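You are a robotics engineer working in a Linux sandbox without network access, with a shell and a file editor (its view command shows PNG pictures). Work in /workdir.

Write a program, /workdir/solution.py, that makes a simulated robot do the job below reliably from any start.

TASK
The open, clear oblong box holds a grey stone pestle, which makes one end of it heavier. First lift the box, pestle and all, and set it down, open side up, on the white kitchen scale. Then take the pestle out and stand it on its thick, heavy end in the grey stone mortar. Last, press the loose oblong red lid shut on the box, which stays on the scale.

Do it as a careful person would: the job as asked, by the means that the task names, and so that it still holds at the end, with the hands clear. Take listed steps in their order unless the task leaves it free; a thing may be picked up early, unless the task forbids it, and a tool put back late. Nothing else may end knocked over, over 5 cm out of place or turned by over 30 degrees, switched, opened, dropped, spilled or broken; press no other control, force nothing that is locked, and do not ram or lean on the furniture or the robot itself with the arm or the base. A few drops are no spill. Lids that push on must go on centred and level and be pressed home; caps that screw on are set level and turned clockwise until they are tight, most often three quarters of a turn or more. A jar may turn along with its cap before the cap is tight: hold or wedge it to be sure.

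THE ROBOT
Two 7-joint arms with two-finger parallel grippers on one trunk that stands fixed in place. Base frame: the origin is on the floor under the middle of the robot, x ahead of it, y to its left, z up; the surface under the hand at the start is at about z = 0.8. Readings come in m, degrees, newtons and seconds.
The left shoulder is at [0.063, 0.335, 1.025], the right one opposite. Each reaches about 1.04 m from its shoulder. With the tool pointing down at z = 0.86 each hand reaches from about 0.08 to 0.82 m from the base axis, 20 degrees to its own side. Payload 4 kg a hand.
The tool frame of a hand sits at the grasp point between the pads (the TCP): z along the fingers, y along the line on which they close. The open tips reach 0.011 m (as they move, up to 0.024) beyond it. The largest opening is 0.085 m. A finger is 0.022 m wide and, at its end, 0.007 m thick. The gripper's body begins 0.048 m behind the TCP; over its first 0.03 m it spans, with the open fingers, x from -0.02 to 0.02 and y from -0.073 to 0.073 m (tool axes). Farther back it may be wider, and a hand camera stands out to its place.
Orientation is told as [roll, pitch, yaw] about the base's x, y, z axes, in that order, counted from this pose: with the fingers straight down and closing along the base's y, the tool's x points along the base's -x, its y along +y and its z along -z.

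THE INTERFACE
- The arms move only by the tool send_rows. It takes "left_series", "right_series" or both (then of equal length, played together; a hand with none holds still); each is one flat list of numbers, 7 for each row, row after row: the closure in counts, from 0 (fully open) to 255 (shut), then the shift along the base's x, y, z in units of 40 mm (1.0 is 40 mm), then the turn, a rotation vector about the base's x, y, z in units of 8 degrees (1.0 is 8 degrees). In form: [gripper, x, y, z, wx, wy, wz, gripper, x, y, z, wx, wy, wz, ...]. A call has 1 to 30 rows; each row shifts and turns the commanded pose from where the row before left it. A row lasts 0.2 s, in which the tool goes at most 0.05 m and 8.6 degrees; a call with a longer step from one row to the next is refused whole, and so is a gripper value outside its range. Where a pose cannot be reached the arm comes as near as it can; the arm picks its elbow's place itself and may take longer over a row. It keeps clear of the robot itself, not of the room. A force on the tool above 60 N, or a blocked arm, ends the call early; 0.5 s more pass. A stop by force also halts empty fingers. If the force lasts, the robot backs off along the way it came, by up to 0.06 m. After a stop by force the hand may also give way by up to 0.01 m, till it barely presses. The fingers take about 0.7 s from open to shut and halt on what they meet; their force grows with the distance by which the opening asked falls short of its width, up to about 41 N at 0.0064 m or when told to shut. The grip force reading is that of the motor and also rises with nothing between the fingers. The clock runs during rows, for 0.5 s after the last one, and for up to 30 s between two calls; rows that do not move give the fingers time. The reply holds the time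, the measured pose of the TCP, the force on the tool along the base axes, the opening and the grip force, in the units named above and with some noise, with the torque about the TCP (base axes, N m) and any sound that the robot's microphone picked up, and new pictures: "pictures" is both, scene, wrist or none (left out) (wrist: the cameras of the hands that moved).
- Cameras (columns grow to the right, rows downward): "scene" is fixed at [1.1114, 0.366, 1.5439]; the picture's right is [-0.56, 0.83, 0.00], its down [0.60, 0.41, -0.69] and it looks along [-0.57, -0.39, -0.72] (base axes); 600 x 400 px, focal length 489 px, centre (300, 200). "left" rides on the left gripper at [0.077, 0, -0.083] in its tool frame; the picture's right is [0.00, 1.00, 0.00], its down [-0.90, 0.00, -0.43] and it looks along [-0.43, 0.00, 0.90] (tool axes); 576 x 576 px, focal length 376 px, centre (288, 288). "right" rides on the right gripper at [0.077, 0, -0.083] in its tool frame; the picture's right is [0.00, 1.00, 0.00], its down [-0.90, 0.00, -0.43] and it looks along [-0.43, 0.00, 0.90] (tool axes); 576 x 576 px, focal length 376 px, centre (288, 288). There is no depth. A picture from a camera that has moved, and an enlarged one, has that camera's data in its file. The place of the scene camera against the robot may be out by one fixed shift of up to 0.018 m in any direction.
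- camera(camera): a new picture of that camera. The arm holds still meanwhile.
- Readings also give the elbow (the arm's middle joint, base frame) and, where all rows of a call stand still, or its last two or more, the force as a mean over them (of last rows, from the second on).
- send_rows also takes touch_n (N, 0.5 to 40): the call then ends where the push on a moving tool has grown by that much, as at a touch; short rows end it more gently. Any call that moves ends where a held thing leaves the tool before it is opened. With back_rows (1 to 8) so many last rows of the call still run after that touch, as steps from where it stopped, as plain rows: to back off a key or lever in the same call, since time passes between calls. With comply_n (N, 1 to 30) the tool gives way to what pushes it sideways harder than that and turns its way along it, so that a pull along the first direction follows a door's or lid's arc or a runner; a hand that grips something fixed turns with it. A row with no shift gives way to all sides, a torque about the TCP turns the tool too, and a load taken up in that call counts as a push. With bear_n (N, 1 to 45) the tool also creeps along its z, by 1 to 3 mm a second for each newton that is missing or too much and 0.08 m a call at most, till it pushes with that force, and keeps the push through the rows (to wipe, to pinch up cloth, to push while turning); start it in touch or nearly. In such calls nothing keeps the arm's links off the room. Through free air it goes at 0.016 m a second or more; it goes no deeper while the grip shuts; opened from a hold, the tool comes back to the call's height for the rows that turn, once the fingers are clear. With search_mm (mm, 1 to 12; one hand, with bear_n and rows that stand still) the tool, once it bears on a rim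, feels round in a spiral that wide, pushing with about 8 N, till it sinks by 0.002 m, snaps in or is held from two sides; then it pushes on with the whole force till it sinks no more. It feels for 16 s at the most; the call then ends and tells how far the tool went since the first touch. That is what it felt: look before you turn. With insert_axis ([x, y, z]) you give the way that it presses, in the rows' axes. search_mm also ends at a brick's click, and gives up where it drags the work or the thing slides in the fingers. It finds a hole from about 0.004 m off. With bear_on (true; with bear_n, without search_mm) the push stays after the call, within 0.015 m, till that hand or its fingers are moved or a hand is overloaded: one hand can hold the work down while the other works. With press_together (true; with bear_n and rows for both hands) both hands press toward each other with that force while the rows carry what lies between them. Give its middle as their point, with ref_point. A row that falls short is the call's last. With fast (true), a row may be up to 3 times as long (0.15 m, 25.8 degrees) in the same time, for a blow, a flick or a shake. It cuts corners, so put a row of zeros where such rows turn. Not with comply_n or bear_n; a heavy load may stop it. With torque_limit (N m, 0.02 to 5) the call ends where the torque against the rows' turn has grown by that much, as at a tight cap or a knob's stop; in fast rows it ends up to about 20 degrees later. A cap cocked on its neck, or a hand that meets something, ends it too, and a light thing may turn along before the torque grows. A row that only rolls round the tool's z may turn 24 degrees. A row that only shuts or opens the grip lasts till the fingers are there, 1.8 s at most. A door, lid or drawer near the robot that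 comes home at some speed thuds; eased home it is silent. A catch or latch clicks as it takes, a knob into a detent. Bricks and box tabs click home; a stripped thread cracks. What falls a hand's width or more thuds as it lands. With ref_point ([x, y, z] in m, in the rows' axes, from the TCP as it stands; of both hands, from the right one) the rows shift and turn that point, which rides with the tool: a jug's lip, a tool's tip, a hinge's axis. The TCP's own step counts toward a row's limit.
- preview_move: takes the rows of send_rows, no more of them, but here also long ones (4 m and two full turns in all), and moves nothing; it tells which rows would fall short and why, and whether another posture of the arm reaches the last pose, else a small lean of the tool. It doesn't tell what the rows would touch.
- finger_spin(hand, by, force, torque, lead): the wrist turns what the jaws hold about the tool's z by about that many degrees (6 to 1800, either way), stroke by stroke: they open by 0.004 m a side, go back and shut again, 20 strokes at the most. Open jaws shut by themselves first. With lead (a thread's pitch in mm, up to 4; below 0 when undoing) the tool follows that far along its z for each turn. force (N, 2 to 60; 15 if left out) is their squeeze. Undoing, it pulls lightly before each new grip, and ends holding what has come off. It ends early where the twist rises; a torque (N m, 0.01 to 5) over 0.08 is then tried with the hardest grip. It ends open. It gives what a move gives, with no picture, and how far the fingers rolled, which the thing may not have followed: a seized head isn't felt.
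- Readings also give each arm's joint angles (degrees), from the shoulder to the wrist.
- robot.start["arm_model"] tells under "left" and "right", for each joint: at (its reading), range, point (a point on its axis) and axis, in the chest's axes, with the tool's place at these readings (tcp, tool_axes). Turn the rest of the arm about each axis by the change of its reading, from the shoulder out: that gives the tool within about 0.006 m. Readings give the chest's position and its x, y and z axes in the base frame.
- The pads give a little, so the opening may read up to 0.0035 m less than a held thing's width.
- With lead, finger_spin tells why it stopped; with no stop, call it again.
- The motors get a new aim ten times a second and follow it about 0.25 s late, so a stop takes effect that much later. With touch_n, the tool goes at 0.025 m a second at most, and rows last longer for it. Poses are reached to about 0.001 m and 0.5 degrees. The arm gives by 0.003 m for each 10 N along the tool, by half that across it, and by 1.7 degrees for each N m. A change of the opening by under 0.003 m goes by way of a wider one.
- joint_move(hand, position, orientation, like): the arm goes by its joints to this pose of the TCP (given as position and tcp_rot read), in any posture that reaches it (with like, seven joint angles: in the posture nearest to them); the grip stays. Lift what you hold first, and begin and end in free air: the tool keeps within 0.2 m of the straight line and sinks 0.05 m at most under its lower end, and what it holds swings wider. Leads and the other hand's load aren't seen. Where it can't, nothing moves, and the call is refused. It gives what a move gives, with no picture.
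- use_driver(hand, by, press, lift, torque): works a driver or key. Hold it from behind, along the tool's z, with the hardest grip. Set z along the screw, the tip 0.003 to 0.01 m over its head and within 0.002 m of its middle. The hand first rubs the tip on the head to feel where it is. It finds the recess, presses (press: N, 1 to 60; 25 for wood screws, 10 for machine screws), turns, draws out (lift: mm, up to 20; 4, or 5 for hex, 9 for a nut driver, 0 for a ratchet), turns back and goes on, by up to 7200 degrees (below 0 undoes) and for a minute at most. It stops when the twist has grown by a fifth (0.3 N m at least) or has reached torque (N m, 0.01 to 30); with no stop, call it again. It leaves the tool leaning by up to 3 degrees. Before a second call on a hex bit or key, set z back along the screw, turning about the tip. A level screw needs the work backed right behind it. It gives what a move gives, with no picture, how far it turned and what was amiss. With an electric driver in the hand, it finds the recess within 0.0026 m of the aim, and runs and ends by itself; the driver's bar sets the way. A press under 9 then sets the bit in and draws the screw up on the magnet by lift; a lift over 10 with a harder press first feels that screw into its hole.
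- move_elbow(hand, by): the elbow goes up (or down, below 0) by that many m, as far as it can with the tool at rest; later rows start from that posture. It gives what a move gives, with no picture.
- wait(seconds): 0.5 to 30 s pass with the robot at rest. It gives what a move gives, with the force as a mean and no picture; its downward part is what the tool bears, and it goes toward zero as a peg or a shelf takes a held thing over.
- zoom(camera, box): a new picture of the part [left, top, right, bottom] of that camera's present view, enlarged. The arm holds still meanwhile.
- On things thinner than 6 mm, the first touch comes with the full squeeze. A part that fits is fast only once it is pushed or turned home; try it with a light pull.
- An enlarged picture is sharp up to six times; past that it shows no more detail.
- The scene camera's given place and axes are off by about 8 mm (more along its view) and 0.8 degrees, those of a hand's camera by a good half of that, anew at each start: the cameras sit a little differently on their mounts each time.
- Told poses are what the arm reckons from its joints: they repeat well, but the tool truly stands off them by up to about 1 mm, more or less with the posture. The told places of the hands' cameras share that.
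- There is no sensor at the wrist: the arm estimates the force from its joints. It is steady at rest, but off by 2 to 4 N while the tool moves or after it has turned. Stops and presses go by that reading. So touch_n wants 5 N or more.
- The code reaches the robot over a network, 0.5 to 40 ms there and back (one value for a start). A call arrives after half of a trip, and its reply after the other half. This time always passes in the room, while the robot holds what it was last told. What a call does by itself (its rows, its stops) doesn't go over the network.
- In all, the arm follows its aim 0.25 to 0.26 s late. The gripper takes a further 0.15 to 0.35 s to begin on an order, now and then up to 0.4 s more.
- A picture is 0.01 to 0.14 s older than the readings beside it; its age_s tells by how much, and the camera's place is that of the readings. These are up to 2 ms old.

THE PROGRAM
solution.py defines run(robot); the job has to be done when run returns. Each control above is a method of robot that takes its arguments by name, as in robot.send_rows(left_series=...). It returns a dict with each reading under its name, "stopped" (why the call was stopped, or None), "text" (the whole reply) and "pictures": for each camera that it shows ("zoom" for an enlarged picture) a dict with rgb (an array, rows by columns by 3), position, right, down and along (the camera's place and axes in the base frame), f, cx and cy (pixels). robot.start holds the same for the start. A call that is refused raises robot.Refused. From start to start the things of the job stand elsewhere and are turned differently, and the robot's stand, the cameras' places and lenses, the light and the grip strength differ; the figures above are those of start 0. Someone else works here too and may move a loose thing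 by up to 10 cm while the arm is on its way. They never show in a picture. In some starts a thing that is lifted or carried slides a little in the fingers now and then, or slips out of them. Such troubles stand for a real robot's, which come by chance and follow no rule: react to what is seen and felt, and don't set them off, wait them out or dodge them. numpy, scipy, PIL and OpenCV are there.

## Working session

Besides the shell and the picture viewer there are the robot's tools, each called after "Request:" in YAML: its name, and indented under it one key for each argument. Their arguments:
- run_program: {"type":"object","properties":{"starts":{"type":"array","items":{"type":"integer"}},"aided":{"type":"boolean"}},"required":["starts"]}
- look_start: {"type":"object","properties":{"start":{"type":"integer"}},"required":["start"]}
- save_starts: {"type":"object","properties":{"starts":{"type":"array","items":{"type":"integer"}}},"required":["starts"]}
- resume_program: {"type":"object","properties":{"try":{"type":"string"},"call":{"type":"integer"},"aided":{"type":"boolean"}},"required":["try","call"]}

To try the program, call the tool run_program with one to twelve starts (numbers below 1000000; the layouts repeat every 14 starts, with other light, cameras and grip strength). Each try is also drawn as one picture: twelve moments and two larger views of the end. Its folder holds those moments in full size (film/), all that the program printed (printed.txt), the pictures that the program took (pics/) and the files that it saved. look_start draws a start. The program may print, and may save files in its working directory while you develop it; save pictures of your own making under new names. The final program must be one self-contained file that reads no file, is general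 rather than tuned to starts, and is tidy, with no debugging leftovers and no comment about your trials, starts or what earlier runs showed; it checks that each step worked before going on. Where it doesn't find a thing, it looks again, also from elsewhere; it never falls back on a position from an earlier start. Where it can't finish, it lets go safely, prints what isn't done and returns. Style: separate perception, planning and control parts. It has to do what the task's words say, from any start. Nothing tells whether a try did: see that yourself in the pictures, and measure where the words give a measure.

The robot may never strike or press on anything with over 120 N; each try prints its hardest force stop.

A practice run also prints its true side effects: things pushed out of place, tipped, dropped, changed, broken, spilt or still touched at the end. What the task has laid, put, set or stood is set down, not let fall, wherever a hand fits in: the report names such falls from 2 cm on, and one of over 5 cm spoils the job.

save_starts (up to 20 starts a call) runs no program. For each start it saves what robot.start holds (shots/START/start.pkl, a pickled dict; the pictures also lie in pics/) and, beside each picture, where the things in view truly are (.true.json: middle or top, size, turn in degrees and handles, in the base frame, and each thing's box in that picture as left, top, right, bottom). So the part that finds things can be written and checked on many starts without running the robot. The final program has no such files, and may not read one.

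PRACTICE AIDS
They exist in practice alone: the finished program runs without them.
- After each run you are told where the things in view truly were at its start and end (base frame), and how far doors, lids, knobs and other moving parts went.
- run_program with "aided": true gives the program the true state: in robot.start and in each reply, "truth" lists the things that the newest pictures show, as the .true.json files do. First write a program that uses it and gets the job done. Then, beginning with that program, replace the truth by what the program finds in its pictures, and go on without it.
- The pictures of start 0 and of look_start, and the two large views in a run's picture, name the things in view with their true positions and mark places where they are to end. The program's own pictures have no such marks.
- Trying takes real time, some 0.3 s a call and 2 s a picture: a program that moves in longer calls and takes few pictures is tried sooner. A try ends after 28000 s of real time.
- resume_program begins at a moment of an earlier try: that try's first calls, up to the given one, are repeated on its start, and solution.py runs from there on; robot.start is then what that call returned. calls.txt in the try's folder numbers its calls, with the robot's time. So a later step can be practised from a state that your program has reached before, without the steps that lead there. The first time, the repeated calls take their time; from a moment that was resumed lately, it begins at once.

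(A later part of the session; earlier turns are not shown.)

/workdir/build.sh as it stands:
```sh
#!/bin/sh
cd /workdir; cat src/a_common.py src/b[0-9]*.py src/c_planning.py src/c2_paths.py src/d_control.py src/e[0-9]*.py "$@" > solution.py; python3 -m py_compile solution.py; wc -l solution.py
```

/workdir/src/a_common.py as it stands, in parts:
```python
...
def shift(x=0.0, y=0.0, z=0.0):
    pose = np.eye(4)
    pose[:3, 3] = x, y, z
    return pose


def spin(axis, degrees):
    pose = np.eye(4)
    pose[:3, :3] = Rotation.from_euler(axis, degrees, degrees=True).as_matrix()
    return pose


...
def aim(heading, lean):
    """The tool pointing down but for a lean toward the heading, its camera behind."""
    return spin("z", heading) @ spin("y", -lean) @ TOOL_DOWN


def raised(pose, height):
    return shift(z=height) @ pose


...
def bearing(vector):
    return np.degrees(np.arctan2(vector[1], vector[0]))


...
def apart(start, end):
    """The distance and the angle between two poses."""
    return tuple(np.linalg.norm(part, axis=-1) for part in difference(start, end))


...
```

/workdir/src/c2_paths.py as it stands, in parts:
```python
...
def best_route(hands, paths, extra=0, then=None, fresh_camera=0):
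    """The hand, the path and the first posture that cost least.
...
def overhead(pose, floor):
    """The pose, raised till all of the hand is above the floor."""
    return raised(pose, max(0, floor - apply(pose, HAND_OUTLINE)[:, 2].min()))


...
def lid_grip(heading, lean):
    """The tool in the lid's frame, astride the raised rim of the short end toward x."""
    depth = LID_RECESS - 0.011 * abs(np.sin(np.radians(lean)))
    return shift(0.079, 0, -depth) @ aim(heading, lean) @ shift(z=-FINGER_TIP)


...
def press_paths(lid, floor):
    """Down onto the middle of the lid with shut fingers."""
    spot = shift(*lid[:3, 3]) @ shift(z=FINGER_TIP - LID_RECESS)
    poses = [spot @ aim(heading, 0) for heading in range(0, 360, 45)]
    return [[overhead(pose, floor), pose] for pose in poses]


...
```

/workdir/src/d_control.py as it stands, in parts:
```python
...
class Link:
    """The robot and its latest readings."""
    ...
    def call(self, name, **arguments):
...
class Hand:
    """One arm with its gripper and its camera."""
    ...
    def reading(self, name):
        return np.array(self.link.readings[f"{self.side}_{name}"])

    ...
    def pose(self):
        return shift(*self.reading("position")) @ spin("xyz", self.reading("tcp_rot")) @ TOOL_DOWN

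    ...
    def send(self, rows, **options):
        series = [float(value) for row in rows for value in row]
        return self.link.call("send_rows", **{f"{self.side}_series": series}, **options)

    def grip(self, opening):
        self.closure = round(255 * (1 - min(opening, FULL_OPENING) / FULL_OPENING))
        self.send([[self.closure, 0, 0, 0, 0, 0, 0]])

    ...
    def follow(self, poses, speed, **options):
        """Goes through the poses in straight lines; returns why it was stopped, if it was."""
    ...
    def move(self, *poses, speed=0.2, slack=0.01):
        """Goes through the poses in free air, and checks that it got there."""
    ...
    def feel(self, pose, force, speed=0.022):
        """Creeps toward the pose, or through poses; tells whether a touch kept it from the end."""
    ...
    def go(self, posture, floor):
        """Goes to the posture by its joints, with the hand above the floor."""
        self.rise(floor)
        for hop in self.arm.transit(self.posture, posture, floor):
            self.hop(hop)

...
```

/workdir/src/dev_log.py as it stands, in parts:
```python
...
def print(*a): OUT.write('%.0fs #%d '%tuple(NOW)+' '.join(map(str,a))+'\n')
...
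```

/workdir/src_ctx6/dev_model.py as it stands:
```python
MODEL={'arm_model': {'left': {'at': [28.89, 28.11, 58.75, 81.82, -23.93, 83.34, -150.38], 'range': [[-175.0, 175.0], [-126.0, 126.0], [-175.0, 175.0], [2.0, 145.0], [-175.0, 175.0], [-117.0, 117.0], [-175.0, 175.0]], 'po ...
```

Request:
run_program:
  starts: [300,301,302,303,304,305,306]

```text
start 300: the program ran to its end; ended at 373 s after 227 calls; force stops 0; side effects: none; picture: runs/041_start300/film.png
truly, at the start (base frame, m): food box middle [0.682, 0.19, 0.83], turned -139.0 degrees; kitchen scale pan top [0.557, -0.02, 0.818], turned -135.0 degrees; pestle middle [0.682, 0.188, 0.843], turned -130.0 degrees; mortar top [0.912, -0.14, 0.824], turned 31.0 degrees; tongs middle [0.382, -0.149, 0.815], turned -43.0 degrees; kitchen scale tare button middle [0.445, 0.015, 0.819], slid to -0.0 (shut 0.0, open 0.002); kitchen scale middle [0.544, -0.007, 0.809], turned -135.0 degrees; soup spoon middle [0.569, -0.23, 0.809], turned -131.0 degrees; bean tub lid middle [0.746, -0.201, 0.897], turned -135.0 degrees; leaf shred middle [0.759, 0.354, 0.801]; leaf shred middle [0.765, 0.345, 0.801]; bean tub middle [0.746, -0.201, 0.85], turned -135.0 degrees; steel mixing bowl middle [0.658, -0.375, 0.845], turned -135.0 degrees; lid middle [0.792, 0.057, 0.818], turned -135.0 degrees
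truly, at the end (base frame, m): food box middle [0.561, -0.024, 0.848], turned -44.0 degrees; pestle middle [0.913, -0.139, 0.899], turned -38.0 degrees; mortar top [0.912, -0.14, 0.824], turned 31.0 degrees; bean tub lid middle [0.746, -0.201, 0.897], turned -135.0 degrees; bean tub middle [0.746, -0.201, 0.85], turned -135.0 degrees; mortar middle [0.912, -0.14, 0.845], turned 31.0 degrees; starch tub lid middle [0.863, -0.297, 0.897], turned -135.0 degrees; lid middle [0.56, -0.023, 0.879], turned 136.0 degrees; starch tub middle [0.863, -0.297, 0.85], turned -135.0 degrees; kitchen scale middle [0.545, -0.007, 0.809], turned -135.0 degrees; steel mixing bowl middle [0.658, -0.375, 0.845], turned -135.0 degrees; soup spoon middle [0.569, -0.23, 0.809], turned -131.0 degrees; kitchen scale tare button middle [0.445, 0.015, 0.819], slid to -0.0 (shut 0.0, open 0.002)
truly, parts that move: kitchen scale tare button slides from 0 (shut) to 2 (open) mm: -0 at the start, -0 to -0 on the way, -0 at the end
box_onto_scale: the box has tilted in the fingers
pestle_into_mortar: the right hand was stopped in row 7 (right hand): the held thing left the tool; the commanded pose is now the measured one
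The job is done.

start 301: the program ran to its end; ended at 260 s after 164 calls; force stops 0; side effects: none; picture: runs/041_start301/film.png
truly, at the start (base frame, m): food box middle [0.717, 0.225, 0.83], turned -139.0 degrees; kitchen scale pan top [0.593, 0.016, 0.818], turned -135.0 degrees; pestle middle [0.717, 0.224, 0.843], turned -130.0 degrees; mortar top [0.977, 0.023, 0.824], turned 165.0 degrees; tongs middle [0.417, -0.114, 0.815], turned -43.0 degrees; kitchen scale tare button middle [0.48, 0.05, 0.819], slid to -0.0 (shut 0.0, open 0.002); kitchen scale middle [0.58, 0.028, 0.809], turned -135.0 degrees; soup spoon middle [0.605, -0.194, 0.809], turned -131.0 degrees; leaf shred middle [0.795, 0.389, 0.801]; leaf shred middle [0.8, 0.381, 0.801]; bean tub lid middle [0.781, -0.166, 0.897], turned -135.0 degrees; lid middle [0.827, 0.092, 0.818], turned -135.0 degrees; bean tub middle [0.781, -0.166, 0.85], turned -135.0 degrees; steel mixing bowl middle [0.693, -0.339, 0.845], turned -135.0 degrees
truly, at the end (base frame, m): food box middle [0.596, 0.012, 0.848], turned -105.0 degrees; pestle middle [0.968, 0.026, 0.899], turned -21.0 degrees; mortar top [0.977, 0.023, 0.824], turned 165.0 degrees; mortar middle [0.977, 0.023, 0.845], turned 165.0 degrees; lid middle [0.596, 0.012, 0.877], turned -105.0 degrees; bean tub lid middle [0.781, -0.166, 0.897], turned -135.0 degrees; glass paste bowl middle [0.959, 0.292, 0.832], turned -135.0 degrees; bean tub middle [0.781, -0.166, 0.85], turned -135.0 degrees; bean paste lump middle [0.991, 0.275, 0.812]; kitchen scale middle [0.58, 0.028, 0.809], turned -135.0 degrees; bean paste lump middle [0.978, 0.311, 0.811]; starch tub lid middle [0.898, -0.262, 0.897], turned -135.0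 degrees; starch tub middle [0.898, -0.262, 0.85], turned -135.0 degrees
truly, parts that move: kitchen scale tare button slides from 0 (shut) to 2 (open) mm: -0 at the start, -0 to -0 on the way, -0 at the end
The job is done.

start 302: the program ran to its end; ended at 310 s after 197 calls; force stops 0; side effects: none; picture: runs/041_start302/film.png
truly, at the start (base frame, m): food box middle [0.682, 0.26, 0.83], turned -139.0 degrees; kitchen scale pan top [0.557, 0.051, 0.818], turned -135.0 degrees; pestle middle [0.682, 0.259, 0.843], turned -130.0 degrees; tongs middle [0.382, -0.078, 0.815], turned -43.0 degrees; soup spoon middle [0.569, -0.159, 0.809], turned -131.0 degrees; kitchen scale tare button middle [0.445, 0.086, 0.819], slid to -0.0 (shut 0.0, open 0.002); kitchen scale middle [0.544, 0.064, 0.809], turned -135.0 degrees; leaf shred middle [0.759, 0.425, 0.801]; leaf shred middle [0.765, 0.416, 0.801]; bean tub lid middle [0.746, -0.131, 0.897], turned -135.0 degrees; steel mixing bowl middle [0.658, -0.304, 0.845], turned -135.0 degrees; bean tub middle [0.746, -0.131, 0.85], turned -135.0 degrees; lid middle [0.792, 0.127, 0.818], turned -135.0 degrees
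truly, at the end (base frame, m): food box middle [0.566, 0.044, 0.848], turned 75.0 degrees; pestle middle [0.988, -0.135, 0.899], turned -26.0 degrees; mortar top [0.993, -0.139, 0.824], turned 175.0 degrees; bean tub lid middle [0.746, -0.131, 0.897], turned -135.0 degrees; bean tub middle [0.746, -0.131, 0.85], turned -135.0 degrees; starch tub lid middle [0.863, -0.226, 0.897], turned -135.0 degrees; mortar middle [0.993, -0.139, 0.845], turned 175.0 degrees; starch tub middle [0.863, -0.226, 0.85], turned -135.0 degrees; lid middle [0.566, 0.044, 0.877], turned -105.0 degrees; kitchen scale middle [0.545, 0.064, 0.809], turned -135.0 degrees; steel mixing bowl middle [0.658, -0.304, 0.845], turned -135.0 degrees; soup spoon middle [0.569, -0.159, 0.809], turned -131.0 degrees; glass paste bowl middle [0.923, 0.328, 0.832], turned -135.0 degrees; kitchen scale tare button middle [0.445, 0.086, 0.819], slid to -0.0 (shut 0.0, open 0.002)
truly, parts that move: kitchen scale tare button slides from 0 (shut) to 2 (open) mm: -0 at the start, -0 to -0 on the way, -0 at the end
The job is done.

start 303: the program ran to its end; ended at 289 s after 180 calls; force stops 0; side effects: none; picture: runs/041_start303/film.png
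truly, at the start (base frame, m): food box middle [0.682, 0.19, 0.83], turned -139.0 degrees; kitchen scale pan top [0.557, -0.02, 0.818], turned -135.0 degrees; pestle middle [0.682, 0.188, 0.843], turned -130.0 degrees; kitchen scale tare button middle [0.445, 0.015, 0.819], slid to -0.0 (shut 0.0, open 0.002); tongs middle [0.382, -0.149, 0.815], turned -43.0 degrees; kitchen scale middle [0.544, -0.007, 0.809], turned -135.0 degrees; soup spoon middle [0.569, -0.23, 0.809], turned -131.0 degrees; bean tub lid middle [0.746, -0.201, 0.897], turned -135.0 degrees; bean tub middle [0.746, -0.201, 0.85], turned -135.0 degrees; steel mixing bowl middle [0.658, -0.375, 0.845], turned -135.0 degrees; lid middle [0.792, 0.057, 0.818], turned -135.0 degrees
truly, at the end (base frame, m): food box middle [0.564, -0.016, 0.848], turned 107.0 degrees; pestle middle [0.907, -0.043, 0.899], turned -26.0 degrees; mortar top [0.915, -0.048, 0.824], turned -45.0 degrees; bean tub lid middle [0.746, -0.201, 0.897], turned -135.0 degrees; bean tub middle [0.746, -0.201, 0.85], turned -135.0 degrees; lid middle [0.564, -0.016, 0.877], turned -73.0 degrees; mortar middle [0.915, -0.048, 0.845], turned -45.0 degrees; starch tub lid middle [0.863, -0.297, 0.897], turned -135.0 degrees; kitchen scale middle [0.545, -0.007, 0.809], turned -135.0 degrees; starch tub middle [0.863, -0.297, 0.85], turned -135.0 degrees; soup spoon middle [0.569, -0.23, 0.809], turned -131.0 degrees; steel mixing bowl middle [0.658, -0.375, 0.845], turned -135.0 degrees; glass paste bowl middle [0.923, 0.257, 0.832], turned -135.0 degrees; tongs middle [0.382, -0.149, 0.815], turned -43.0 degrees
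truly, parts that move: kitchen scale tare button slides from 0 (shut) to 2 (open) mm: -0 at the start, -0 to -0 on the way, -0 at the end
The job is done.

start 304: the program ran to its end; ended at 300 s after 183 calls; force stops 0; side effects: none; picture: runs/041_start304/film.png
truly, at the start (base frame, m): food box middle [0.647, 0.225, 0.83], turned -139.0 degrees; kitchen scale pan top [0.522, 0.016, 0.818], turned -135.0 degrees; pestle middle [0.646, 0.224, 0.843], turned -130.0 degrees; mortar top [0.928, -0.119, 0.824], turned 24.0 degrees; tongs middle [0.347, -0.114, 0.815], turned -43.0 degrees; soup spoon middle [0.534, -0.194, 0.809], turned -131.0 degrees; kitchen scale tare button middle [0.409, 0.05, 0.819], slid to -0.0 (shut 0.0, open 0.002); kitchen scale middle [0.509, 0.028, 0.809], turned -135.0 degrees; bean tub lid middle [0.711, -0.166, 0.897], turned -135.0 degrees; bean tub middle [0.711, -0.166, 0.85], turned -135.0 degrees; steel mixing bowl middle [0.622, -0.339, 0.845], turned -135.0 degrees; leaf shred middle [0.724, 0.39, 0.801]; leaf shred middle [0.73, 0.381, 0.801]; lid middle [0.757, 0.092, 0.818], turned -135.0 degrees; starch tub lid middle [0.827, -0.261, 0.897], turned -135.0 degrees
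truly, at the end (base frame, m): food box middle [0.516, 0.008, 0.848], turned -44.0 degrees; pestle middle [0.918, -0.117, 0.899], turned -20.0 degrees; mortar top [0.928, -0.119, 0.824], turned 24.0 degrees; bean tub lid middle [0.711, -0.166, 0.897], turned -135.0 degrees; bean tub middle [0.711, -0.166, 0.85], turned -135.0 degrees; mortar middle [0.928, -0.119, 0.845], turned 24.0 degrees; starch tub lid middle [0.827, -0.261, 0.897], turned -135.0 degrees; starch tub middle [0.827, -0.261, 0.85], turned -135.0 degrees; lid middle [0.515, 0.008, 0.879], turned 137.0 degrees; kitchen scale middle [0.509, 0.028, 0.809], turned -135.0 degrees; glass paste bowl middle [0.888, 0.293, 0.832], turned -135.0 degrees; soup spoon middle [0.534, -0.194, 0.809], turned -131.0 degrees
truly, parts that move: kitchen scale tare button slides from 0 (shut) to 2 (open) mm: -0 at the start, -0 to -0 on the way, -0 at the end
The job is done.

start 305: the program ran to its end; ended at 290 s after 190 calls; force stops 0; side effects: none; picture: runs/041_start305/film.png
truly, at the start (base frame, m): food box middle [0.398, 0.616, 0.83], turned -94.0 degrees; kitchen scale pan top [0.458, 0.38, 0.818], turned -90.0 degrees; pestle middle [0.399, 0.615, 0.843], turned -85.0 degrees; mortar top [0.838, 0.596, 0.824], turned 176.0 degrees; tongs middle [0.426, 0.165, 0.815], turned 2.0 degrees; kitchen scale middle [0.44, 0.38, 0.809], turned -90.0 degrees; kitchen scale tare button middle [0.354, 0.325, 0.819], slid to -0.0 (shut 0.0, open 0.002); lid middle [0.57, 0.6, 0.818], turned -90.0 degrees; soup spoon middle [0.615, 0.24, 0.809], turned -86.0 degrees; bean tub lid middle [0.72, 0.385, 0.897], turned -90.0 degrees; leaf shred middle [0.347, 0.785, 0.801]
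truly, at the end (base frame, m): food box middle [0.462, 0.376, 0.848], turned -86.0 degrees; kitchen scale pan top [0.458, 0.38, 0.818], turned -90.0 degrees; pestle middle [0.834, 0.593, 0.899], turned 57.0 degrees; mortar top [0.838, 0.596, 0.824], turned 176.0 degrees; bean tub lid middle [0.72, 0.385, 0.897], turned -90.0 degrees; starch tub lid middle [0.87, 0.4, 0.897], turned -90.0 degrees; mortar middle [0.838, 0.596, 0.845], turned 176.0 degrees; bean tub middle [0.72, 0.385, 0.85], turned -90.0 degrees; starch tub middle [0.87, 0.4, 0.85], turned -90.0 degrees; lid middle [0.462, 0.376, 0.877], turned -86.0 degrees; steel mixing bowl middle [0.78, 0.2, 0.845], turned -90.0 degrees; kitchen scale middle [0.44, 0.38, 0.809], turned -90.0 degrees
truly, parts that move: kitchen scale tare button slides from 0 (shut) to 2 (open) mm: -0 at the start, -0 to -0 on the way, -0 at the end
pestle_into_mortar: the left hand was stopped in row 7 (left hand): the held thing left the tool; the commanded pose is now the measured one
The job is done.

start 306: the program ran to its end; ended at 308 s after 185 calls; force stops 0; side effects: none; picture: runs/041_start306/film.png
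truly, at the start (base frame, m): food box middle [0.647, 0.225, 0.83], turned -139.0 degrees; kitchen scale pan top [0.522, 0.016, 0.818], turned -135.0 degrees; pestle middle [0.646, 0.224, 0.843], turned -130.0 degrees; mortar top [0.91, -0.085, 0.824], turned 157.0 degrees; tongs middle [0.347, -0.114, 0.815], turned -43.0 degrees; kitchen scale tare button middle [0.409, 0.05, 0.819], slid to -0.0 (shut 0.0, open 0.002); kitchen scale middle [0.509, 0.028, 0.809], turned -135.0 degrees; soup spoon middle [0.534, -0.194, 0.809], turned -131.0 degrees; bean tub lid middle [0.711, -0.166, 0.897], turned -135.0 degrees; bean tub middle [0.711, -0.166, 0.85], turned -135.0 degrees; leaf shred middle [0.724, 0.39, 0.801]; leaf shred middle [0.73, 0.381, 0.801]; steel mixing bowl middle [0.622, -0.339, 0.845], turned -135.0 degrees; lid middle [0.757, 0.092, 0.818], turned -135.0 degrees
truly, at the end (base frame, m): food box middle [0.509, 0.013, 0.848], turned -43.0 degrees; pestle middle [0.9, -0.081, 0.899], turned -28.0 degrees; mortar top [0.91, -0.085, 0.824], turned 157.0 degrees; bean tub lid middle [0.711, -0.166, 0.897], turned -135.0 degrees; mortar middle [0.91, -0.085, 0.845], turned 157.0 degrees; bean tub middle [0.711, -0.166, 0.85], turned -135.0 degrees; starch tub lid middle [0.827, -0.261, 0.897], turned -135.0 degrees; lid middle [0.509, 0.013, 0.877], turned 137.0 degrees; starch tub middle [0.827, -0.261, 0.85], turned -135.0 degrees; kitchen scale middle [0.509, 0.028, 0.809], turned -135.0 degrees; glass paste bowl middle [0.888, 0.293, 0.832], turned -135.0 degrees; bean paste lump middle [0.92, 0.276, 0.812]; soup spoon middle [0.534, -0.194, 0.809], turned -131.0 degrees; bean paste lump middle [0.907, 0.311, 0.811]; steel mixing bowl middle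 [0.622, -0.339, 0.845], turned -135.0 degrees
truly, parts that move: kitchen scale tare button slides from 0 (shut) to 2 (open) mm: -0 at the start, -0 to -0 on the way, -0 at the end
The job is done.
```

```bash
cd /workdir; ls runs/041_start300/film runs/041_start300/pics | head -90 | tr '\n' ' '; for s in 300 304; do tail -50 runs/041_start$s/calls.txt | tr '\n' ';'; echo; done
```

```text
runs/041_start300/film: 00_0s.png 01_17s.png 02_41s.png 03_61s.png 04_88s.png 05_119s.png 06_147s.png 07_183s.png 08_216s.png 09_255s.png 10_328s.png 11_373s.png  runs/041_start300/pics: 000_left.json 000_left.png 000_right.json 000_right.png 000_scene.json 000_scene.png 001_scene.json 001_scene.png 010_left.json 010_left.png 014_left.json 014_left.png 017_left.json 017_left.png 021_left.json 021_left.png 025_left.json 025_left.png 028_left.json 028_left.png 032_left.json 032_left.png 035_left.json 035_left.png 039_left.json 039_left.png 042_left.json 042_left.png 046_left.json 046_left.png 049_left.json 049_left.png 053_left.json 053_left.png 056_left.json 056_left.png 060_left.json 060_left.png 063_left.json 063_left.png 067_left.json 067_left.png 070_left.json 070_left.png 074_left.json 074_left.png 077_left.json 077_left.png 081_left.json 081_left.png 095_left.json 095_left.png 099_left.json 099_left.png 103_left.json 103_left.png 106_left.json 106_left.png 110_left.json 110_left.png 125_left.json 125_left.png 129_left.json 129_left.png 133_left.json 133_left.png 136_left.json 136_left.png 139_left.json 139_left.png 143_left.json 143_left.png 158_left.json 158_left.png 162_left.json 177 297.6 s wait;178 297.6 s camera;179 298.6 s send_rows;180 299.6 s wait;181 299.6 s camera;182 308.6 s joint_move;183 309.4 s send_rows;184 310.4 s wait;185 310.4 s camera;186 311.2 s send_rows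;187 312.2 s wait;188 312.3 s camera;189 315.9 s send_rows;190 319.1 s send_rows;191 320.2 s wait;192 320.2 s camera;193 321.8 s send_rows;194 323.3 s send_rows;195 324.4 s send_rows;196 328.4 s send_rows;197 334.9 s send_rows;198 336.4 s send_rows;199 338.5 s send_rows;200 340.9 s joint_move;201 342.4 s send_rows;202 343.5 s wait;203 343.5 s camera;204 344.4 s send_rows;205 345.5 s wait;206 345.5 s camera;207 347.9 s joint_move;208 349.6 s send_rows;209 350.9 s send_rows;210 352.8 s send_rows;211 355.8 s send_rows;212 357.3 s send_rows;213 359.2 s send_rows;214 360.8 s joint_move;215 362.3 s send_rows;216 363.3 s wait;217 363.4 s camera;218 364.3 s send_rows;219 365.3 s wait;220 365.4 s camera;221 369.3 s joint_move;222 370.3 s wait;223 370.4 s camera;224 372.1 s send_rows;225 373.1 s wait;226 373.1 s camera;
133 217.1 s send_rows;134 218.1 s wait;135 218.2 s camera;136 225.4 s joint_move;137 232.1 s joint_move;138 232.8 s send_rows;139 233.9 s wait;140 233.9 s camera;141 234.7 s send_rows;142 235.7 s wait;143 235.7 s camera;144 239.5 s send_rows;145 242.7 s send_rows;146 243.7 s wait;147 243.7 s camera;148 246.1 s send_rows;149 248.3 s send_rows;150 249.7 s send_rows;151 253.6 s send_rows;152 260.1 s send_rows;153 260.9 s send_rows;154 262.0 s send_rows;155 264.1 s send_rows;156 267.1 s joint_move;157 268.8 s send_rows;158 269.8 s wait;159 269.9 s camera;160 270.8 s send_rows;161 271.8 s wait;162 271.9 s camera;163 274.4 s joint_move;164 276.3 s send_rows;165 277.7 s send_rows;166 279.5 s send_rows;167 282.5 s send_rows;168 283.8 s send_rows;169 285.9 s send_rows;170 288.6 s joint_move;171 290.1 s send_rows;172 291.1 s wait;173 291.2 s camera;174 292.1 s send_rows;175 293.1 s wait;176 293.2 s camera;177 297.4 s joint_move;178 298.4 s wait;179 298.4 s camera;180 299.4 s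 send_rows;181 300.4 s wait;182 300.4 s camera;
```

View /workdir/runs/041_start300/film.png

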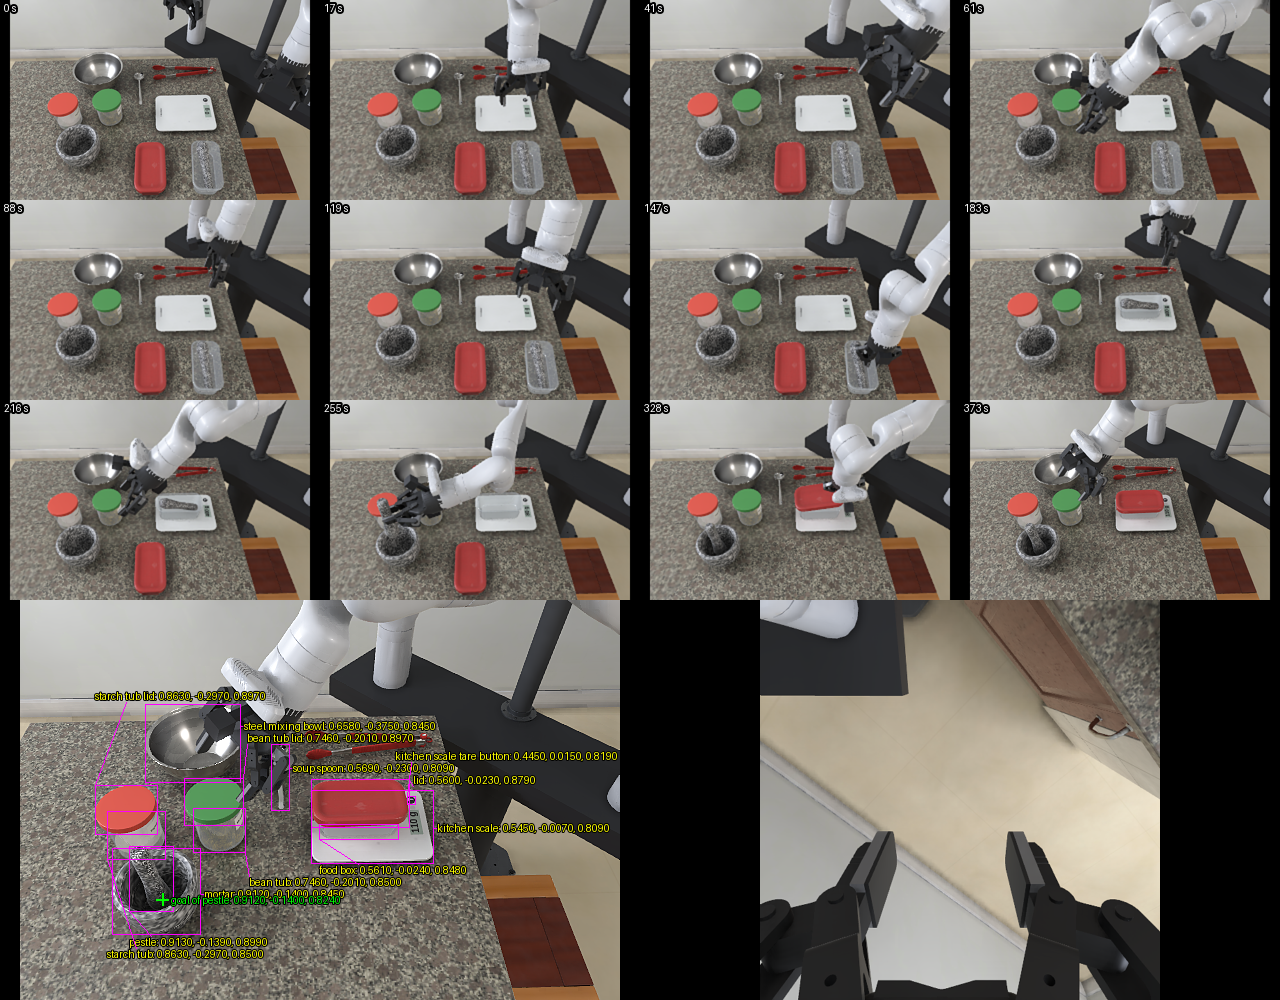

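```bash
cd /workdir && ls runs/041_start304/pics | grep png | tail -12 | tr '\n' ' '; cat > src/dev_t.py <<'E'
class R:
    def __init__(s,r): s.r=r; s.start={**r.start,**MODEL}; s.Refused=r.Refused
    def __getattr__(s,n): return getattr(s.r,n)
SIDE='left'
def run(robot):
    np.set_printoptions(precision=4,suppress=True,linewidth=200)
    link=Link(R(robot)); link.call('wait',seconds=0.5); hand=Hand(link,SIDE)
    def truth(say=''):
        t={x['name']:x for x in link.call('camera',camera=SIDE)['truth']}
        print(say,[(t[n]['centre'],t[n]['yaw'],t[n]['tilt']) for n in ('lid','food box') if n in t],hand.width); return t['lid']
    l=truth(); lid=shift(*l['centre'])@spin('z',l['yaw'])@shift(z=0.0088)
    opts=[lid@spin('z',e)@lid_grip(h,0) for e in (0,180) for h in (90,270)]
    paths=[[overhead(p,1.0),p] for p in opts]; route=best_route([hand],paths); p=opts[route.index]
    hand.go(route.posture,1.0)
    c=shift(*lid[:2,3],0.909)@aim(bearing(-p[:3,0]),0)
    def pull():
        hand.move(raised(hand.aimed,0.02)); hand.grip(0.024); hand.move(raised(p,0.02)); hand.feel(raised(p,-0.001),6); hand.grip(0)
        hand.move(raised(p,0.004),speed=0.02); truth('pulled'); hand.move(raised(p,0.0003),speed=0.02); hand.grip(0.022); hand.move(raised(p,0.02)); truth('released'); hand.grip(0)
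    def press(fs):
        hand.move(raised(c,0.015),c,speed=0.08); z=[]
        for g in fs:
            r=hand.send([[255,0,0,0,0,0,0]]*8,bear_n=g); z.append(hand.pose[2,3])
        hand.follow([raised(hand.aimed,0.012)],0.05); hand.aimed=hand.pose
        truth(f'{fs} {np.array(z)*1e3-900}')
    pull(); press((4,8,12,16,25,4)); pull()
E
./build.sh src/dev_model.py src/dev_t.py
```

```text
156_right.png 159_right.png 162_right.png 168_left.png 171_left.png 176_left.png 190_left.png 193_left.png 205_left.png 208_left.png 212_left.png 215_left.png 1620 solution.py
```

Request:
resume_program:
  try: "041_start304"
  call: 162
  aided: true

```text
start 304: the program ran to its end; ended at 313 s after 36 calls; force stops 0; side effects: none; picture: runs/042_start304/film.png
truly, at the start (base frame, m): food box middle [0.647, 0.225, 0.83], turned -139.0 degrees; kitchen scale pan top [0.522, 0.016, 0.818], turned -135.0 degrees; pestle middle [0.646, 0.224, 0.843], turned -130.0 degrees; mortar top [0.928, -0.119, 0.824], turned 24.0 degrees; tongs middle [0.347, -0.114, 0.815], turned -43.0 degrees; soup spoon middle [0.534, -0.194, 0.809], turned -131.0 degrees; kitchen scale tare button middle [0.409, 0.05, 0.819], slid to -0.0 (shut 0.0, open 0.002); kitchen scale middle [0.509, 0.028, 0.809], turned -135.0 degrees; bean tub lid middle [0.711, -0.166, 0.897], turned -135.0 degrees; bean tub middle [0.711, -0.166, 0.85], turned -135.0 degrees; steel mixing bowl middle [0.622, -0.339, 0.845], turned -135.0 degrees; leaf shred middle [0.724, 0.39, 0.801]; leaf shred middle [0.73, 0.381, 0.801]; lid middle [0.757, 0.092, 0.818], turned -135.0 degrees; starch tub lid middle [0.827, -0.261, 0.897], turned -135.0 degrees
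truly, at the end (base frame, m): food box middle [0.515, 0.009, 0.848], turned -44.0 degrees; pestle middle [0.917, -0.118, 0.899], turned -20.0 degrees; mortar top [0.928, -0.119, 0.824], turned 24.0 degrees; lid middle [0.515, 0.009, 0.877], turned 136.0 degrees; kitchen scale tare button middle [0.409, 0.05, 0.819], slid to -0.0 (shut 0.0, open 0.002); kitchen scale middle [0.509, 0.028, 0.809], turned -135.0 degrees; tongs middle [0.347, -0.114, 0.815], turned -43.0 degrees; soup spoon middle [0.534, -0.194, 0.809], turned -131.0 degrees; bean tub lid middle [0.711, -0.166, 0.897], turned -135.0 degrees; bean tub middle [0.711, -0.166, 0.85], turned -135.0 degrees
truly, parts that move: kitchen scale tare button slides from 0 (shut) to 2 (open) mm: -0 at the start, -0 to -0 on the way, -0 at the end; second island drawer unit drawer slides from 0 (shut) to 475 (open) mm: 0 at the start, 0 to 0 on the way, 0 at the end
 [([0.515, 0.008, 0.879], 136.0, 0), ([0.516, 0.008, 0.848], -44.0, 0)] 0.0853
pulled [([0.515, 0.008, 0.883], 136.0, 0), ([0.515, 0.008, 0.848], -44.0, 0)] 0.012
released [([0.516, 0.008, 0.879], 136.0, 0), ([0.515, 0.008, 0.848], -44.0, 0)] 0.0216
(4, 8, 12, 16, 25, 4) [6.5 6.4 5.3 5.2 5.  5.5] [([0.517, 0.008, 0.877], 136.0, 0), ([0.517, 0.008, 0.848], -44.0, 0)] 0.0
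pulled [([0.515, 0.009, 0.882], 136.0, 0), ([0.515, 0.009, 0.853], -44.0, 0)] 0.012
released [([0.515, 0.009, 0.877], 136.0, 0), ([0.515, 0.009, 0.848], -44.0, 0)] 0.0216
```

```bash
cd /workdir && python3 - <<'E'
s=open('src/dev_t.py').read()
s=s[:s.index("    pull(); press((4,8")]+"    press((4,8,10,12,16,25,4)); pull()\n"
open('src/dev_t.py','w').write(s)
E
./build.sh src/dev_model.py src/dev_t.py
```

```text
1620 solution.py
```

Request:
resume_program:
  try: "041_start304"
  call: 162
  aided: true

```text
start 304: the program ran to its end; ended at 306 s after 25 calls; force stops 0; side effects: none; picture: runs/043_start304/film.png
truly, at the start (base frame, m): food box middle [0.647, 0.225, 0.83], turned -139.0 degrees; kitchen scale pan top [0.522, 0.016, 0.818], turned -135.0 degrees; pestle middle [0.646, 0.224, 0.843], turned -130.0 degrees; mortar top [0.928, -0.119, 0.824], turned 24.0 degrees; tongs middle [0.347, -0.114, 0.815], turned -43.0 degrees; soup spoon middle [0.534, -0.194, 0.809], turned -131.0 degrees; kitchen scale tare button middle [0.409, 0.05, 0.819], slid to -0.0 (shut 0.0, open 0.002); kitchen scale middle [0.509, 0.028, 0.809], turned -135.0 degrees; bean tub lid middle [0.711, -0.166, 0.897], turned -135.0 degrees; bean tub middle [0.711, -0.166, 0.85], turned -135.0 degrees; steel mixing bowl middle [0.622, -0.339, 0.845], turned -135.0 degrees; leaf shred middle [0.724, 0.39, 0.801]; leaf shred middle [0.73, 0.381, 0.801]; lid middle [0.757, 0.092, 0.818], turned -135.0 degrees; starch tub lid middle [0.827, -0.261, 0.897], turned -135.0 degrees
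truly, at the end (base frame, m): food box middle [0.515, 0.008, 0.848], turned -44.0 degrees; pestle middle [0.917, -0.118, 0.899], turned -20.0 degrees; mortar top [0.928, -0.119, 0.824], turned 24.0 degrees; lid middle [0.515, 0.008, 0.877], turned 136.0 degrees; kitchen scale tare button middle [0.409, 0.05, 0.819], slid to -0.0 (shut 0.0, open 0.002); kitchen scale middle [0.509, 0.028, 0.809], turned -135.0 degrees; tongs middle [0.347, -0.114, 0.815], turned -43.0 degrees; soup spoon middle [0.534, -0.194, 0.809], turned -131.0 degrees; bean tub lid middle [0.711, -0.166, 0.897], turned -135.0 degrees; bean tub middle [0.711, -0.166, 0.85], turned -135.0 degrees
truly, parts that move: kitchen scale tare button slides from 0 (shut) to 2 (open) mm: -0 at the start, -0 to -0 on the way, -0 at the end
 [([0.515, 0.008, 0.879], 136.0, 0), ([0.516, 0.008, 0.848], -44.0, 0)] 0.0853
(4, 8, 10, 12, 16, 25, 4) [6.6 6.4 6.3 5.4 5.3 5.  5.4] [([0.516, 0.008, 0.877], 136.0, 0), ([0.516, 0.008, 0.848], -44.0, 0)] 0.0853
pulled [([0.514, 0.008, 0.881], 136.0, 0), ([0.514, 0.008, 0.852], -44.0, 0)] 0.012
released [([0.515, 0.008, 0.877], 136.0, 0), ([0.515, 0.008, 0.848], -44.0, 0)] 0.0216
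```

```bash
cd /workdir && python3 - <<'E'
s=open('src/dev_t.py').read()
s=s[:s.index("    press((4,8")]+"""    hand.grip(0); touch=raised(c,-0.0025); hand.move(raised(touch,0.017)); print(hand.feel(raised(touch,-0.009),6),hand.pose[2,3],hand.reading('wrist_force'),link.readings['text'][:300]); truth('felt')
    hand.send([[255,0,0,0,0,0,0]]*12,bear_n=40); print(hand.pose[2,3],hand.reading('wrist_force'),link.readings['text'][:300]); truth('bore')
    hand.follow([raised(hand.aimed,0.06)],0.1); hand.aimed=hand.pose; truth('off')
    pull(); press((4,8,12,16,25,4))
"""
open('src/dev_t.py','w').write(s)
E
./build.sh src/dev_model.py src/dev_t.py
```

```text
1623 solution.py
```

Request:
resume_program:
  try: "041_start304"
  call: 162
  aided: true

```text
start 304: the program ran to its end; ended at 311 s after 32 calls; force stops 0; side effects: none; picture: runs/044_start304/film.png
truly, at the start (base frame, m): food box middle [0.647, 0.225, 0.83], turned -139.0 degrees; kitchen scale pan top [0.522, 0.016, 0.818], turned -135.0 degrees; pestle middle [0.646, 0.224, 0.843], turned -130.0 degrees; mortar top [0.928, -0.119, 0.824], turned 24.0 degrees; tongs middle [0.347, -0.114, 0.815], turned -43.0 degrees; soup spoon middle [0.534, -0.194, 0.809], turned -131.0 degrees; kitchen scale tare button middle [0.409, 0.05, 0.819], slid to -0.0 (shut 0.0, open 0.002); kitchen scale middle [0.509, 0.028, 0.809], turned -135.0 degrees; bean tub lid middle [0.711, -0.166, 0.897], turned -135.0 degrees; bean tub middle [0.711, -0.166, 0.85], turned -135.0 degrees; steel mixing bowl middle [0.622, -0.339, 0.845], turned -135.0 degrees; leaf shred middle [0.724, 0.39, 0.801]; leaf shred middle [0.73, 0.381, 0.801]; lid middle [0.757, 0.092, 0.818], turned -135.0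 degrees; starch tub lid middle [0.827, -0.261, 0.897], turned -135.0 degrees
truly, at the end (base frame, m): food box middle [0.516, 0.008, 0.848], turned -44.0 degrees; pestle middle [0.917, -0.118, 0.899], turned -20.0 degrees; mortar top [0.928, -0.119, 0.824], turned 24.0 degrees; lid middle [0.516, 0.008, 0.877], turned 136.0 degrees; kitchen scale middle [0.509, 0.028, 0.809], turned -135.0 degrees; kitchen scale tare button middle [0.409, 0.05, 0.819], slid to -0.0 (shut 0.0, open 0.002); tongs middle [0.347, -0.114, 0.815], turned -43.0 degrees; soup spoon middle [0.534, -0.194, 0.809], turned -131.0 degrees; bean tub lid middle [0.711, -0.166, 0.897], turned -135.0 degrees; bean tub middle [0.711, -0.166, 0.85], turned -135.0 degrees; starch tub lid middle [0.827, -0.261, 0.897], turned -135.0 degrees; mortar middle [0.928, -0.119, 0.845], turned 24.0 degrees
truly, parts that move: kitchen scale tare button slides from 0 (shut) to 2 (open) mm: -0 at the start, -0 to -0 on the way, -0 at the end
 [([0.515, 0.008, 0.879], 136.0, 0), ([0.516, 0.008, 0.848], -44.0, 0)] 0.0853
True 0.9067 [-1.  -0.4  2.3] time: 279.6
left_position: [0.5152, 0.0077, 0.9067]
left_tcp_rot: [-0.1, 0.0, 46.0]
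left_wrist_force: [-1.0, -0.4, 2.3]
left_moment: [0.05, -0.22, 0.13]
left_grip_width: 0.0
left_grip_force: 34.2
left_joint angles: [33.5, 40.3, -3.1, 74.2, 2.2, 65.5, 97.2]
left_elbow: [0.2888, 0.1841, 1.3461]
right_
felt [([0.515, 0.008, 0.879], 136.0, 0), ([0.516, 0.008, 0.848], -44.0, 0)] 0.0
0.9049 [-7.9  5.3 39.5] time: 282.6
left_position: [0.5162, 0.0068, 0.9049]
left_tcp_rot: [-1.1, -0.1, 46.0]
left_wrist_force: [-7.9, 5.3, 39.5]
left_mean force: [-7.03, 4.41, 32.87]
left_moment: [0.05, -0.03, 0.06]
left_grip_width: 0.0
left_grip_force: 34.4
left_joint angles: [33.3, 40.0, -3.3, 75.3, 2.4, 63.8, 97.1]
left
bore [([0.517, 0.007, 0.877], 136.0, 0), ([0.517, 0.007, 0.848], -44.0, 0)] 0.0
off [([0.516, 0.008, 0.877], 136.0, 0), ([0.516, 0.008, 0.848], -44.0, 0)] 0.0
pulled [([0.516, 0.008, 0.882], 136.0, 0), ([0.516, 0.008, 0.853], -44.0, 0)] 0.012
released [([0.515, 0.009, 0.877], 136.0, 0), ([0.515, 0.009, 0.848], -44.0, 0)] 0.0216
(4, 8, 12, 16, 25, 4) [5.6 5.5 5.4 5.3 5.  5.5] [([0.516, 0.008, 0.877], 136.0, 0), ([0.516, 0.008, 0.848], -44.0, 0)] 0.0
```

```bash
cd /workdir && cat > src/dev_t.py <<'E'
class R:
    def __init__(s,r): s.r=r; s.start={**r.start,**MODEL}; s.Refused=r.Refused
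    def __getattr__(s,n): return getattr(s.r,n)
SIDE='left'
def run(robot):
    np.set_printoptions(precision=4,suppress=True,linewidth=200)
    print(robot.start['text'][:420].replace('\n','; '))
    link=Link(R(robot)); link.call('wait',seconds=0.5); hand=Hand(link,SIDE); hand.closure=255
    def truth(say=''):
        t={x['name']:x for x in link.call('camera',camera=SIDE)['truth']}
        print(say,[(t[n]['centre'],t[n]['yaw'],t[n]['tilt']) for n in ('lid','food box') if n in t],hand.width); return t['lid']
    l=truth(); lid=shift(*l['centre'])@spin('z',l['yaw'])@shift(z=0.0088)
    c=hand.pose.copy(); c[2,3]=0.909
    p=min([lid@spin('z',e)@lid_grip(h,0) for e in (0,180) for h in (90,270)],key=lambda p:apart(p,c)[1])
    def pull():
        hand.move(raised(hand.aimed,0.02)); hand.grip(0.024); hand.move(raised(p,0.02)); hand.feel(raised(p,-0.001),6); hand.grip(0)
        hand.move(raised(p,0.004),speed=0.02); truth('pulled'); hand.move(raised(p,0.0003),speed=0.02); hand.grip(0.022); hand.move(raised(p,0.02)); truth('released'); hand.grip(0)
    def press(fs):
        hand.move(raised(c,0.015),c,speed=0.08); z=[]
        for g in fs:
            r=hand.send([[255,0,0,0,0,0,0]]*8,bear_n=g); z.append(hand.pose[2,3])
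        hand.follow([raised(hand.aimed,0.012)],0.05); hand.aimed=hand.pose
        truth(f'{fs} {np.array(z)*1e3-900}')
    pull(); press((4,8,12,16,25,4)); pull()
E
./build.sh src/dev_model.py src/dev_t.py
```

```text
1619 solution.py
```

Request:
resume_program:
  try: "041_start304"
  call: 166
  aided: true

```text
start 304: the program ran to its end; ended at 318 s after 35 calls; force stops 0; side effects: none; picture: runs/045_start304/film.png
truly, at the start (base frame, m): food box middle [0.647, 0.225, 0.83], turned -139.0 degrees; kitchen scale pan top [0.522, 0.016, 0.818], turned -135.0 degrees; pestle middle [0.646, 0.224, 0.843], turned -130.0 degrees; mortar top [0.928, -0.119, 0.824], turned 24.0 degrees; tongs middle [0.347, -0.114, 0.815], turned -43.0 degrees; soup spoon middle [0.534, -0.194, 0.809], turned -131.0 degrees; kitchen scale tare button middle [0.409, 0.05, 0.819], slid to -0.0 (shut 0.0, open 0.002); kitchen scale middle [0.509, 0.028, 0.809], turned -135.0 degrees; bean tub lid middle [0.711, -0.166, 0.897], turned -135.0 degrees; bean tub middle [0.711, -0.166, 0.85], turned -135.0 degrees; steel mixing bowl middle [0.622, -0.339, 0.845], turned -135.0 degrees; leaf shred middle [0.724, 0.39, 0.801]; leaf shred middle [0.73, 0.381, 0.801]; lid middle [0.757, 0.092, 0.818], turned -135.0 degrees; starch tub lid middle [0.827, -0.261, 0.897], turned -135.0 degrees
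truly, at the end (base frame, m): food box middle [0.516, 0.008, 0.848], turned -44.0 degrees; pestle middle [0.917, -0.118, 0.899], turned -20.0 degrees; mortar top [0.928, -0.119, 0.824], turned 24.0 degrees; lid middle [0.516, 0.008, 0.879], turned 136.0 degrees; kitchen scale tare button middle [0.409, 0.05, 0.819], slid to -0.0 (shut 0.0, open 0.002); kitchen scale middle [0.509, 0.028, 0.809], turned -135.0 degrees; tongs middle [0.347, -0.114, 0.815], turned -43.0 degrees; soup spoon middle [0.534, -0.194, 0.809], turned -131.0 degrees; bean tub lid middle [0.711, -0.166, 0.897], turned -135.0 degrees; bean tub middle [0.711, -0.166, 0.85], turned -135.0 degrees
truly, parts that move: kitchen scale tare button slides from 0 (shut) to 2 (open) mm: -0 at the start, -0 to -0 on the way, -0 at the end
time: 277.9; left_position: [0.5158, 0.0067, 0.9068]; left_tcp_rot: [-0.1, -0.1, 89.9]; left_wrist_force: [1.1, -0.3, 0.6]; left_moment: [0.04, 0.05, -0.06]; left_grip_width: 0.0; left_grip_force: 33.9; left_joint angles: [34.8, 40.3, -1.0, 74.0, 0.9, 65.7, 54.2]; left_elbow: [0.2868, 0.179, 1.3461]; right_position: [0.2603, -0.5053, 1.1549]; right_tcp_rot: [0.1, -0.1, 135.0]; right_wrist_force: [3.0, -1.0, -1.0]; right_moment: 
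 [([0.516, 0.008, 0.879], 136.0, 0), ([0.516, 0.008, 0.848], -44.0, 0)] 0.0
pulled [([0.515, 0.008, 0.882], 136.0, 0), ([0.515, 0.008, 0.851], -44.0, 0)] 0.012
released [([0.516, 0.008, 0.879], 136.0, 0), ([0.516, 0.008, 0.848], -44.0, 0)] 0.0216
(4, 8, 12, 16, 25, 4) [6.6 6.5 6.4 6.3 6.1 6.7] [([0.516, 0.008, 0.879], 136.0, 0), ([0.516, 0.008, 0.848], -44.0, 0)] 0.0
pulled [([0.516, 0.008, 0.882], 136.0, 0), ([0.516, 0.008, 0.852], -44.0, 0)] 0.012
released [([0.516, 0.008, 0.879], 136.0, 0), ([0.516, 0.008, 0.848], -44.0, 0)] 0.0216
```

```bash
cd /workdir; cat > src/dev_t.py <<'E'
class R:
    def __init__(s,r): s.r=r; s.start={**r.start,**MODEL}; s.Refused=r.Refused
    def __getattr__(s,n): return getattr(s.r,n)
SIDE='left'
def run(robot):
    np.set_printoptions(precision=4,suppress=True,linewidth=200)
    link=Link(R(robot)); link.call('wait',seconds=0.5); hand=Hand(link,SIDE)
    def truth(say=''):
        t={x['name']:x for x in link.call('camera',camera=SIDE)['truth']}
        print(say,hand.pose[2,3].round(4),hand.reading('wrist_force'),[(t[n]['centre'],t[n]['yaw'],t[n]['tilt']) for n in ('lid','food box') if n in t]); return t['lid']
    l=truth(); lid=shift(0.5158,0.0067,0.887)
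    paths=press_paths(lid,1.0); route=best_route([hand],paths); hand.go(route.posture,1.0); touch=paths[route.index][1]
    hand.grip(0); hand.move(raised(touch,0.012))
    print(hand.feel(raised(touch,-0.016),25,speed=0.008)); truth('felt')
    print(hand.press(40)); truth('pressed')
E
./build.sh src/dev_model.py src/dev_t.py
```

```text
1610 solution.py
```

Request:
resume_program:
  try: "041_start304"
  call: 162
  aided: true

```text
start 304: the program ran to its end; ended at 287 s after 11 calls; force stops 0; side effects: none; picture: runs/046_start304/film.png
truly, at the start (base frame, m): food box middle [0.647, 0.225, 0.83], turned -139.0 degrees; kitchen scale pan top [0.522, 0.016, 0.818], turned -135.0 degrees; pestle middle [0.646, 0.224, 0.843], turned -130.0 degrees; mortar top [0.928, -0.119, 0.824], turned 24.0 degrees; tongs middle [0.347, -0.114, 0.815], turned -43.0 degrees; soup spoon middle [0.534, -0.194, 0.809], turned -131.0 degrees; kitchen scale tare button middle [0.409, 0.05, 0.819], slid to -0.0 (shut 0.0, open 0.002); kitchen scale middle [0.509, 0.028, 0.809], turned -135.0 degrees; bean tub lid middle [0.711, -0.166, 0.897], turned -135.0 degrees; bean tub middle [0.711, -0.166, 0.85], turned -135.0 degrees; steel mixing bowl middle [0.622, -0.339, 0.845], turned -135.0 degrees; leaf shred middle [0.724, 0.39, 0.801]; leaf shred middle [0.73, 0.381, 0.801]; lid middle [0.757, 0.092, 0.818], turned -135.0 degrees; starch tub lid middle [0.827, -0.261, 0.897], turned -135.0 degrees
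truly, at the end (base frame, m): food box middle [0.516, 0.007, 0.848], turned -44.0 degrees; pestle middle [0.917, -0.118, 0.899], turned -20.0 degrees; mortar top [0.928, -0.119, 0.824], turned 24.0 degrees; lid middle [0.516, 0.007, 0.877], turned 136.0 degrees; kitchen scale middle [0.509, 0.028, 0.809], turned -135.0 degrees; kitchen scale tare button middle [0.409, 0.05, 0.819], slid to -0.0 (shut 0.0, open 0.002); tongs middle [0.347, -0.114, 0.815], turned -43.0 degrees; soup spoon middle [0.534, -0.194, 0.809], turned -131.0 degrees; bean tub lid middle [0.711, -0.166, 0.897], turned -135.0 degrees; bean tub middle [0.711, -0.166, 0.85], turned -135.0 degrees; starch tub lid middle [0.827, -0.261, 0.897], turned -135.0 degrees; mortar middle [0.928, -0.119, 0.845], turned 24.0 degrees
truly, parts that move: kitchen scale tare button slides from 0 (shut) to 2 (open) mm: -0 at the start, -0 to -0 on the way, -0 at the end
 1.1029 [ 0.1 -0.7  1. ] [([0.515, 0.008, 0.879], 136.0, 0), ([0.516, 0.008, 0.848], -44.0, 0)]
True
felt 0.9053 [-2.1  2.2 12.1] [([0.517, 0.007, 0.877], 136.0, 0), ([0.517, 0.007, 0.848], -44.0, 0)]
(np.float64(40.77266241000212), np.float64(0.001118033988749807))
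pressed 0.9391 [0.6 0.8 0.7] [([0.516, 0.007, 0.877], 136.0, 0), ([0.516, 0.007, 0.848], -44.0, 0)]
```

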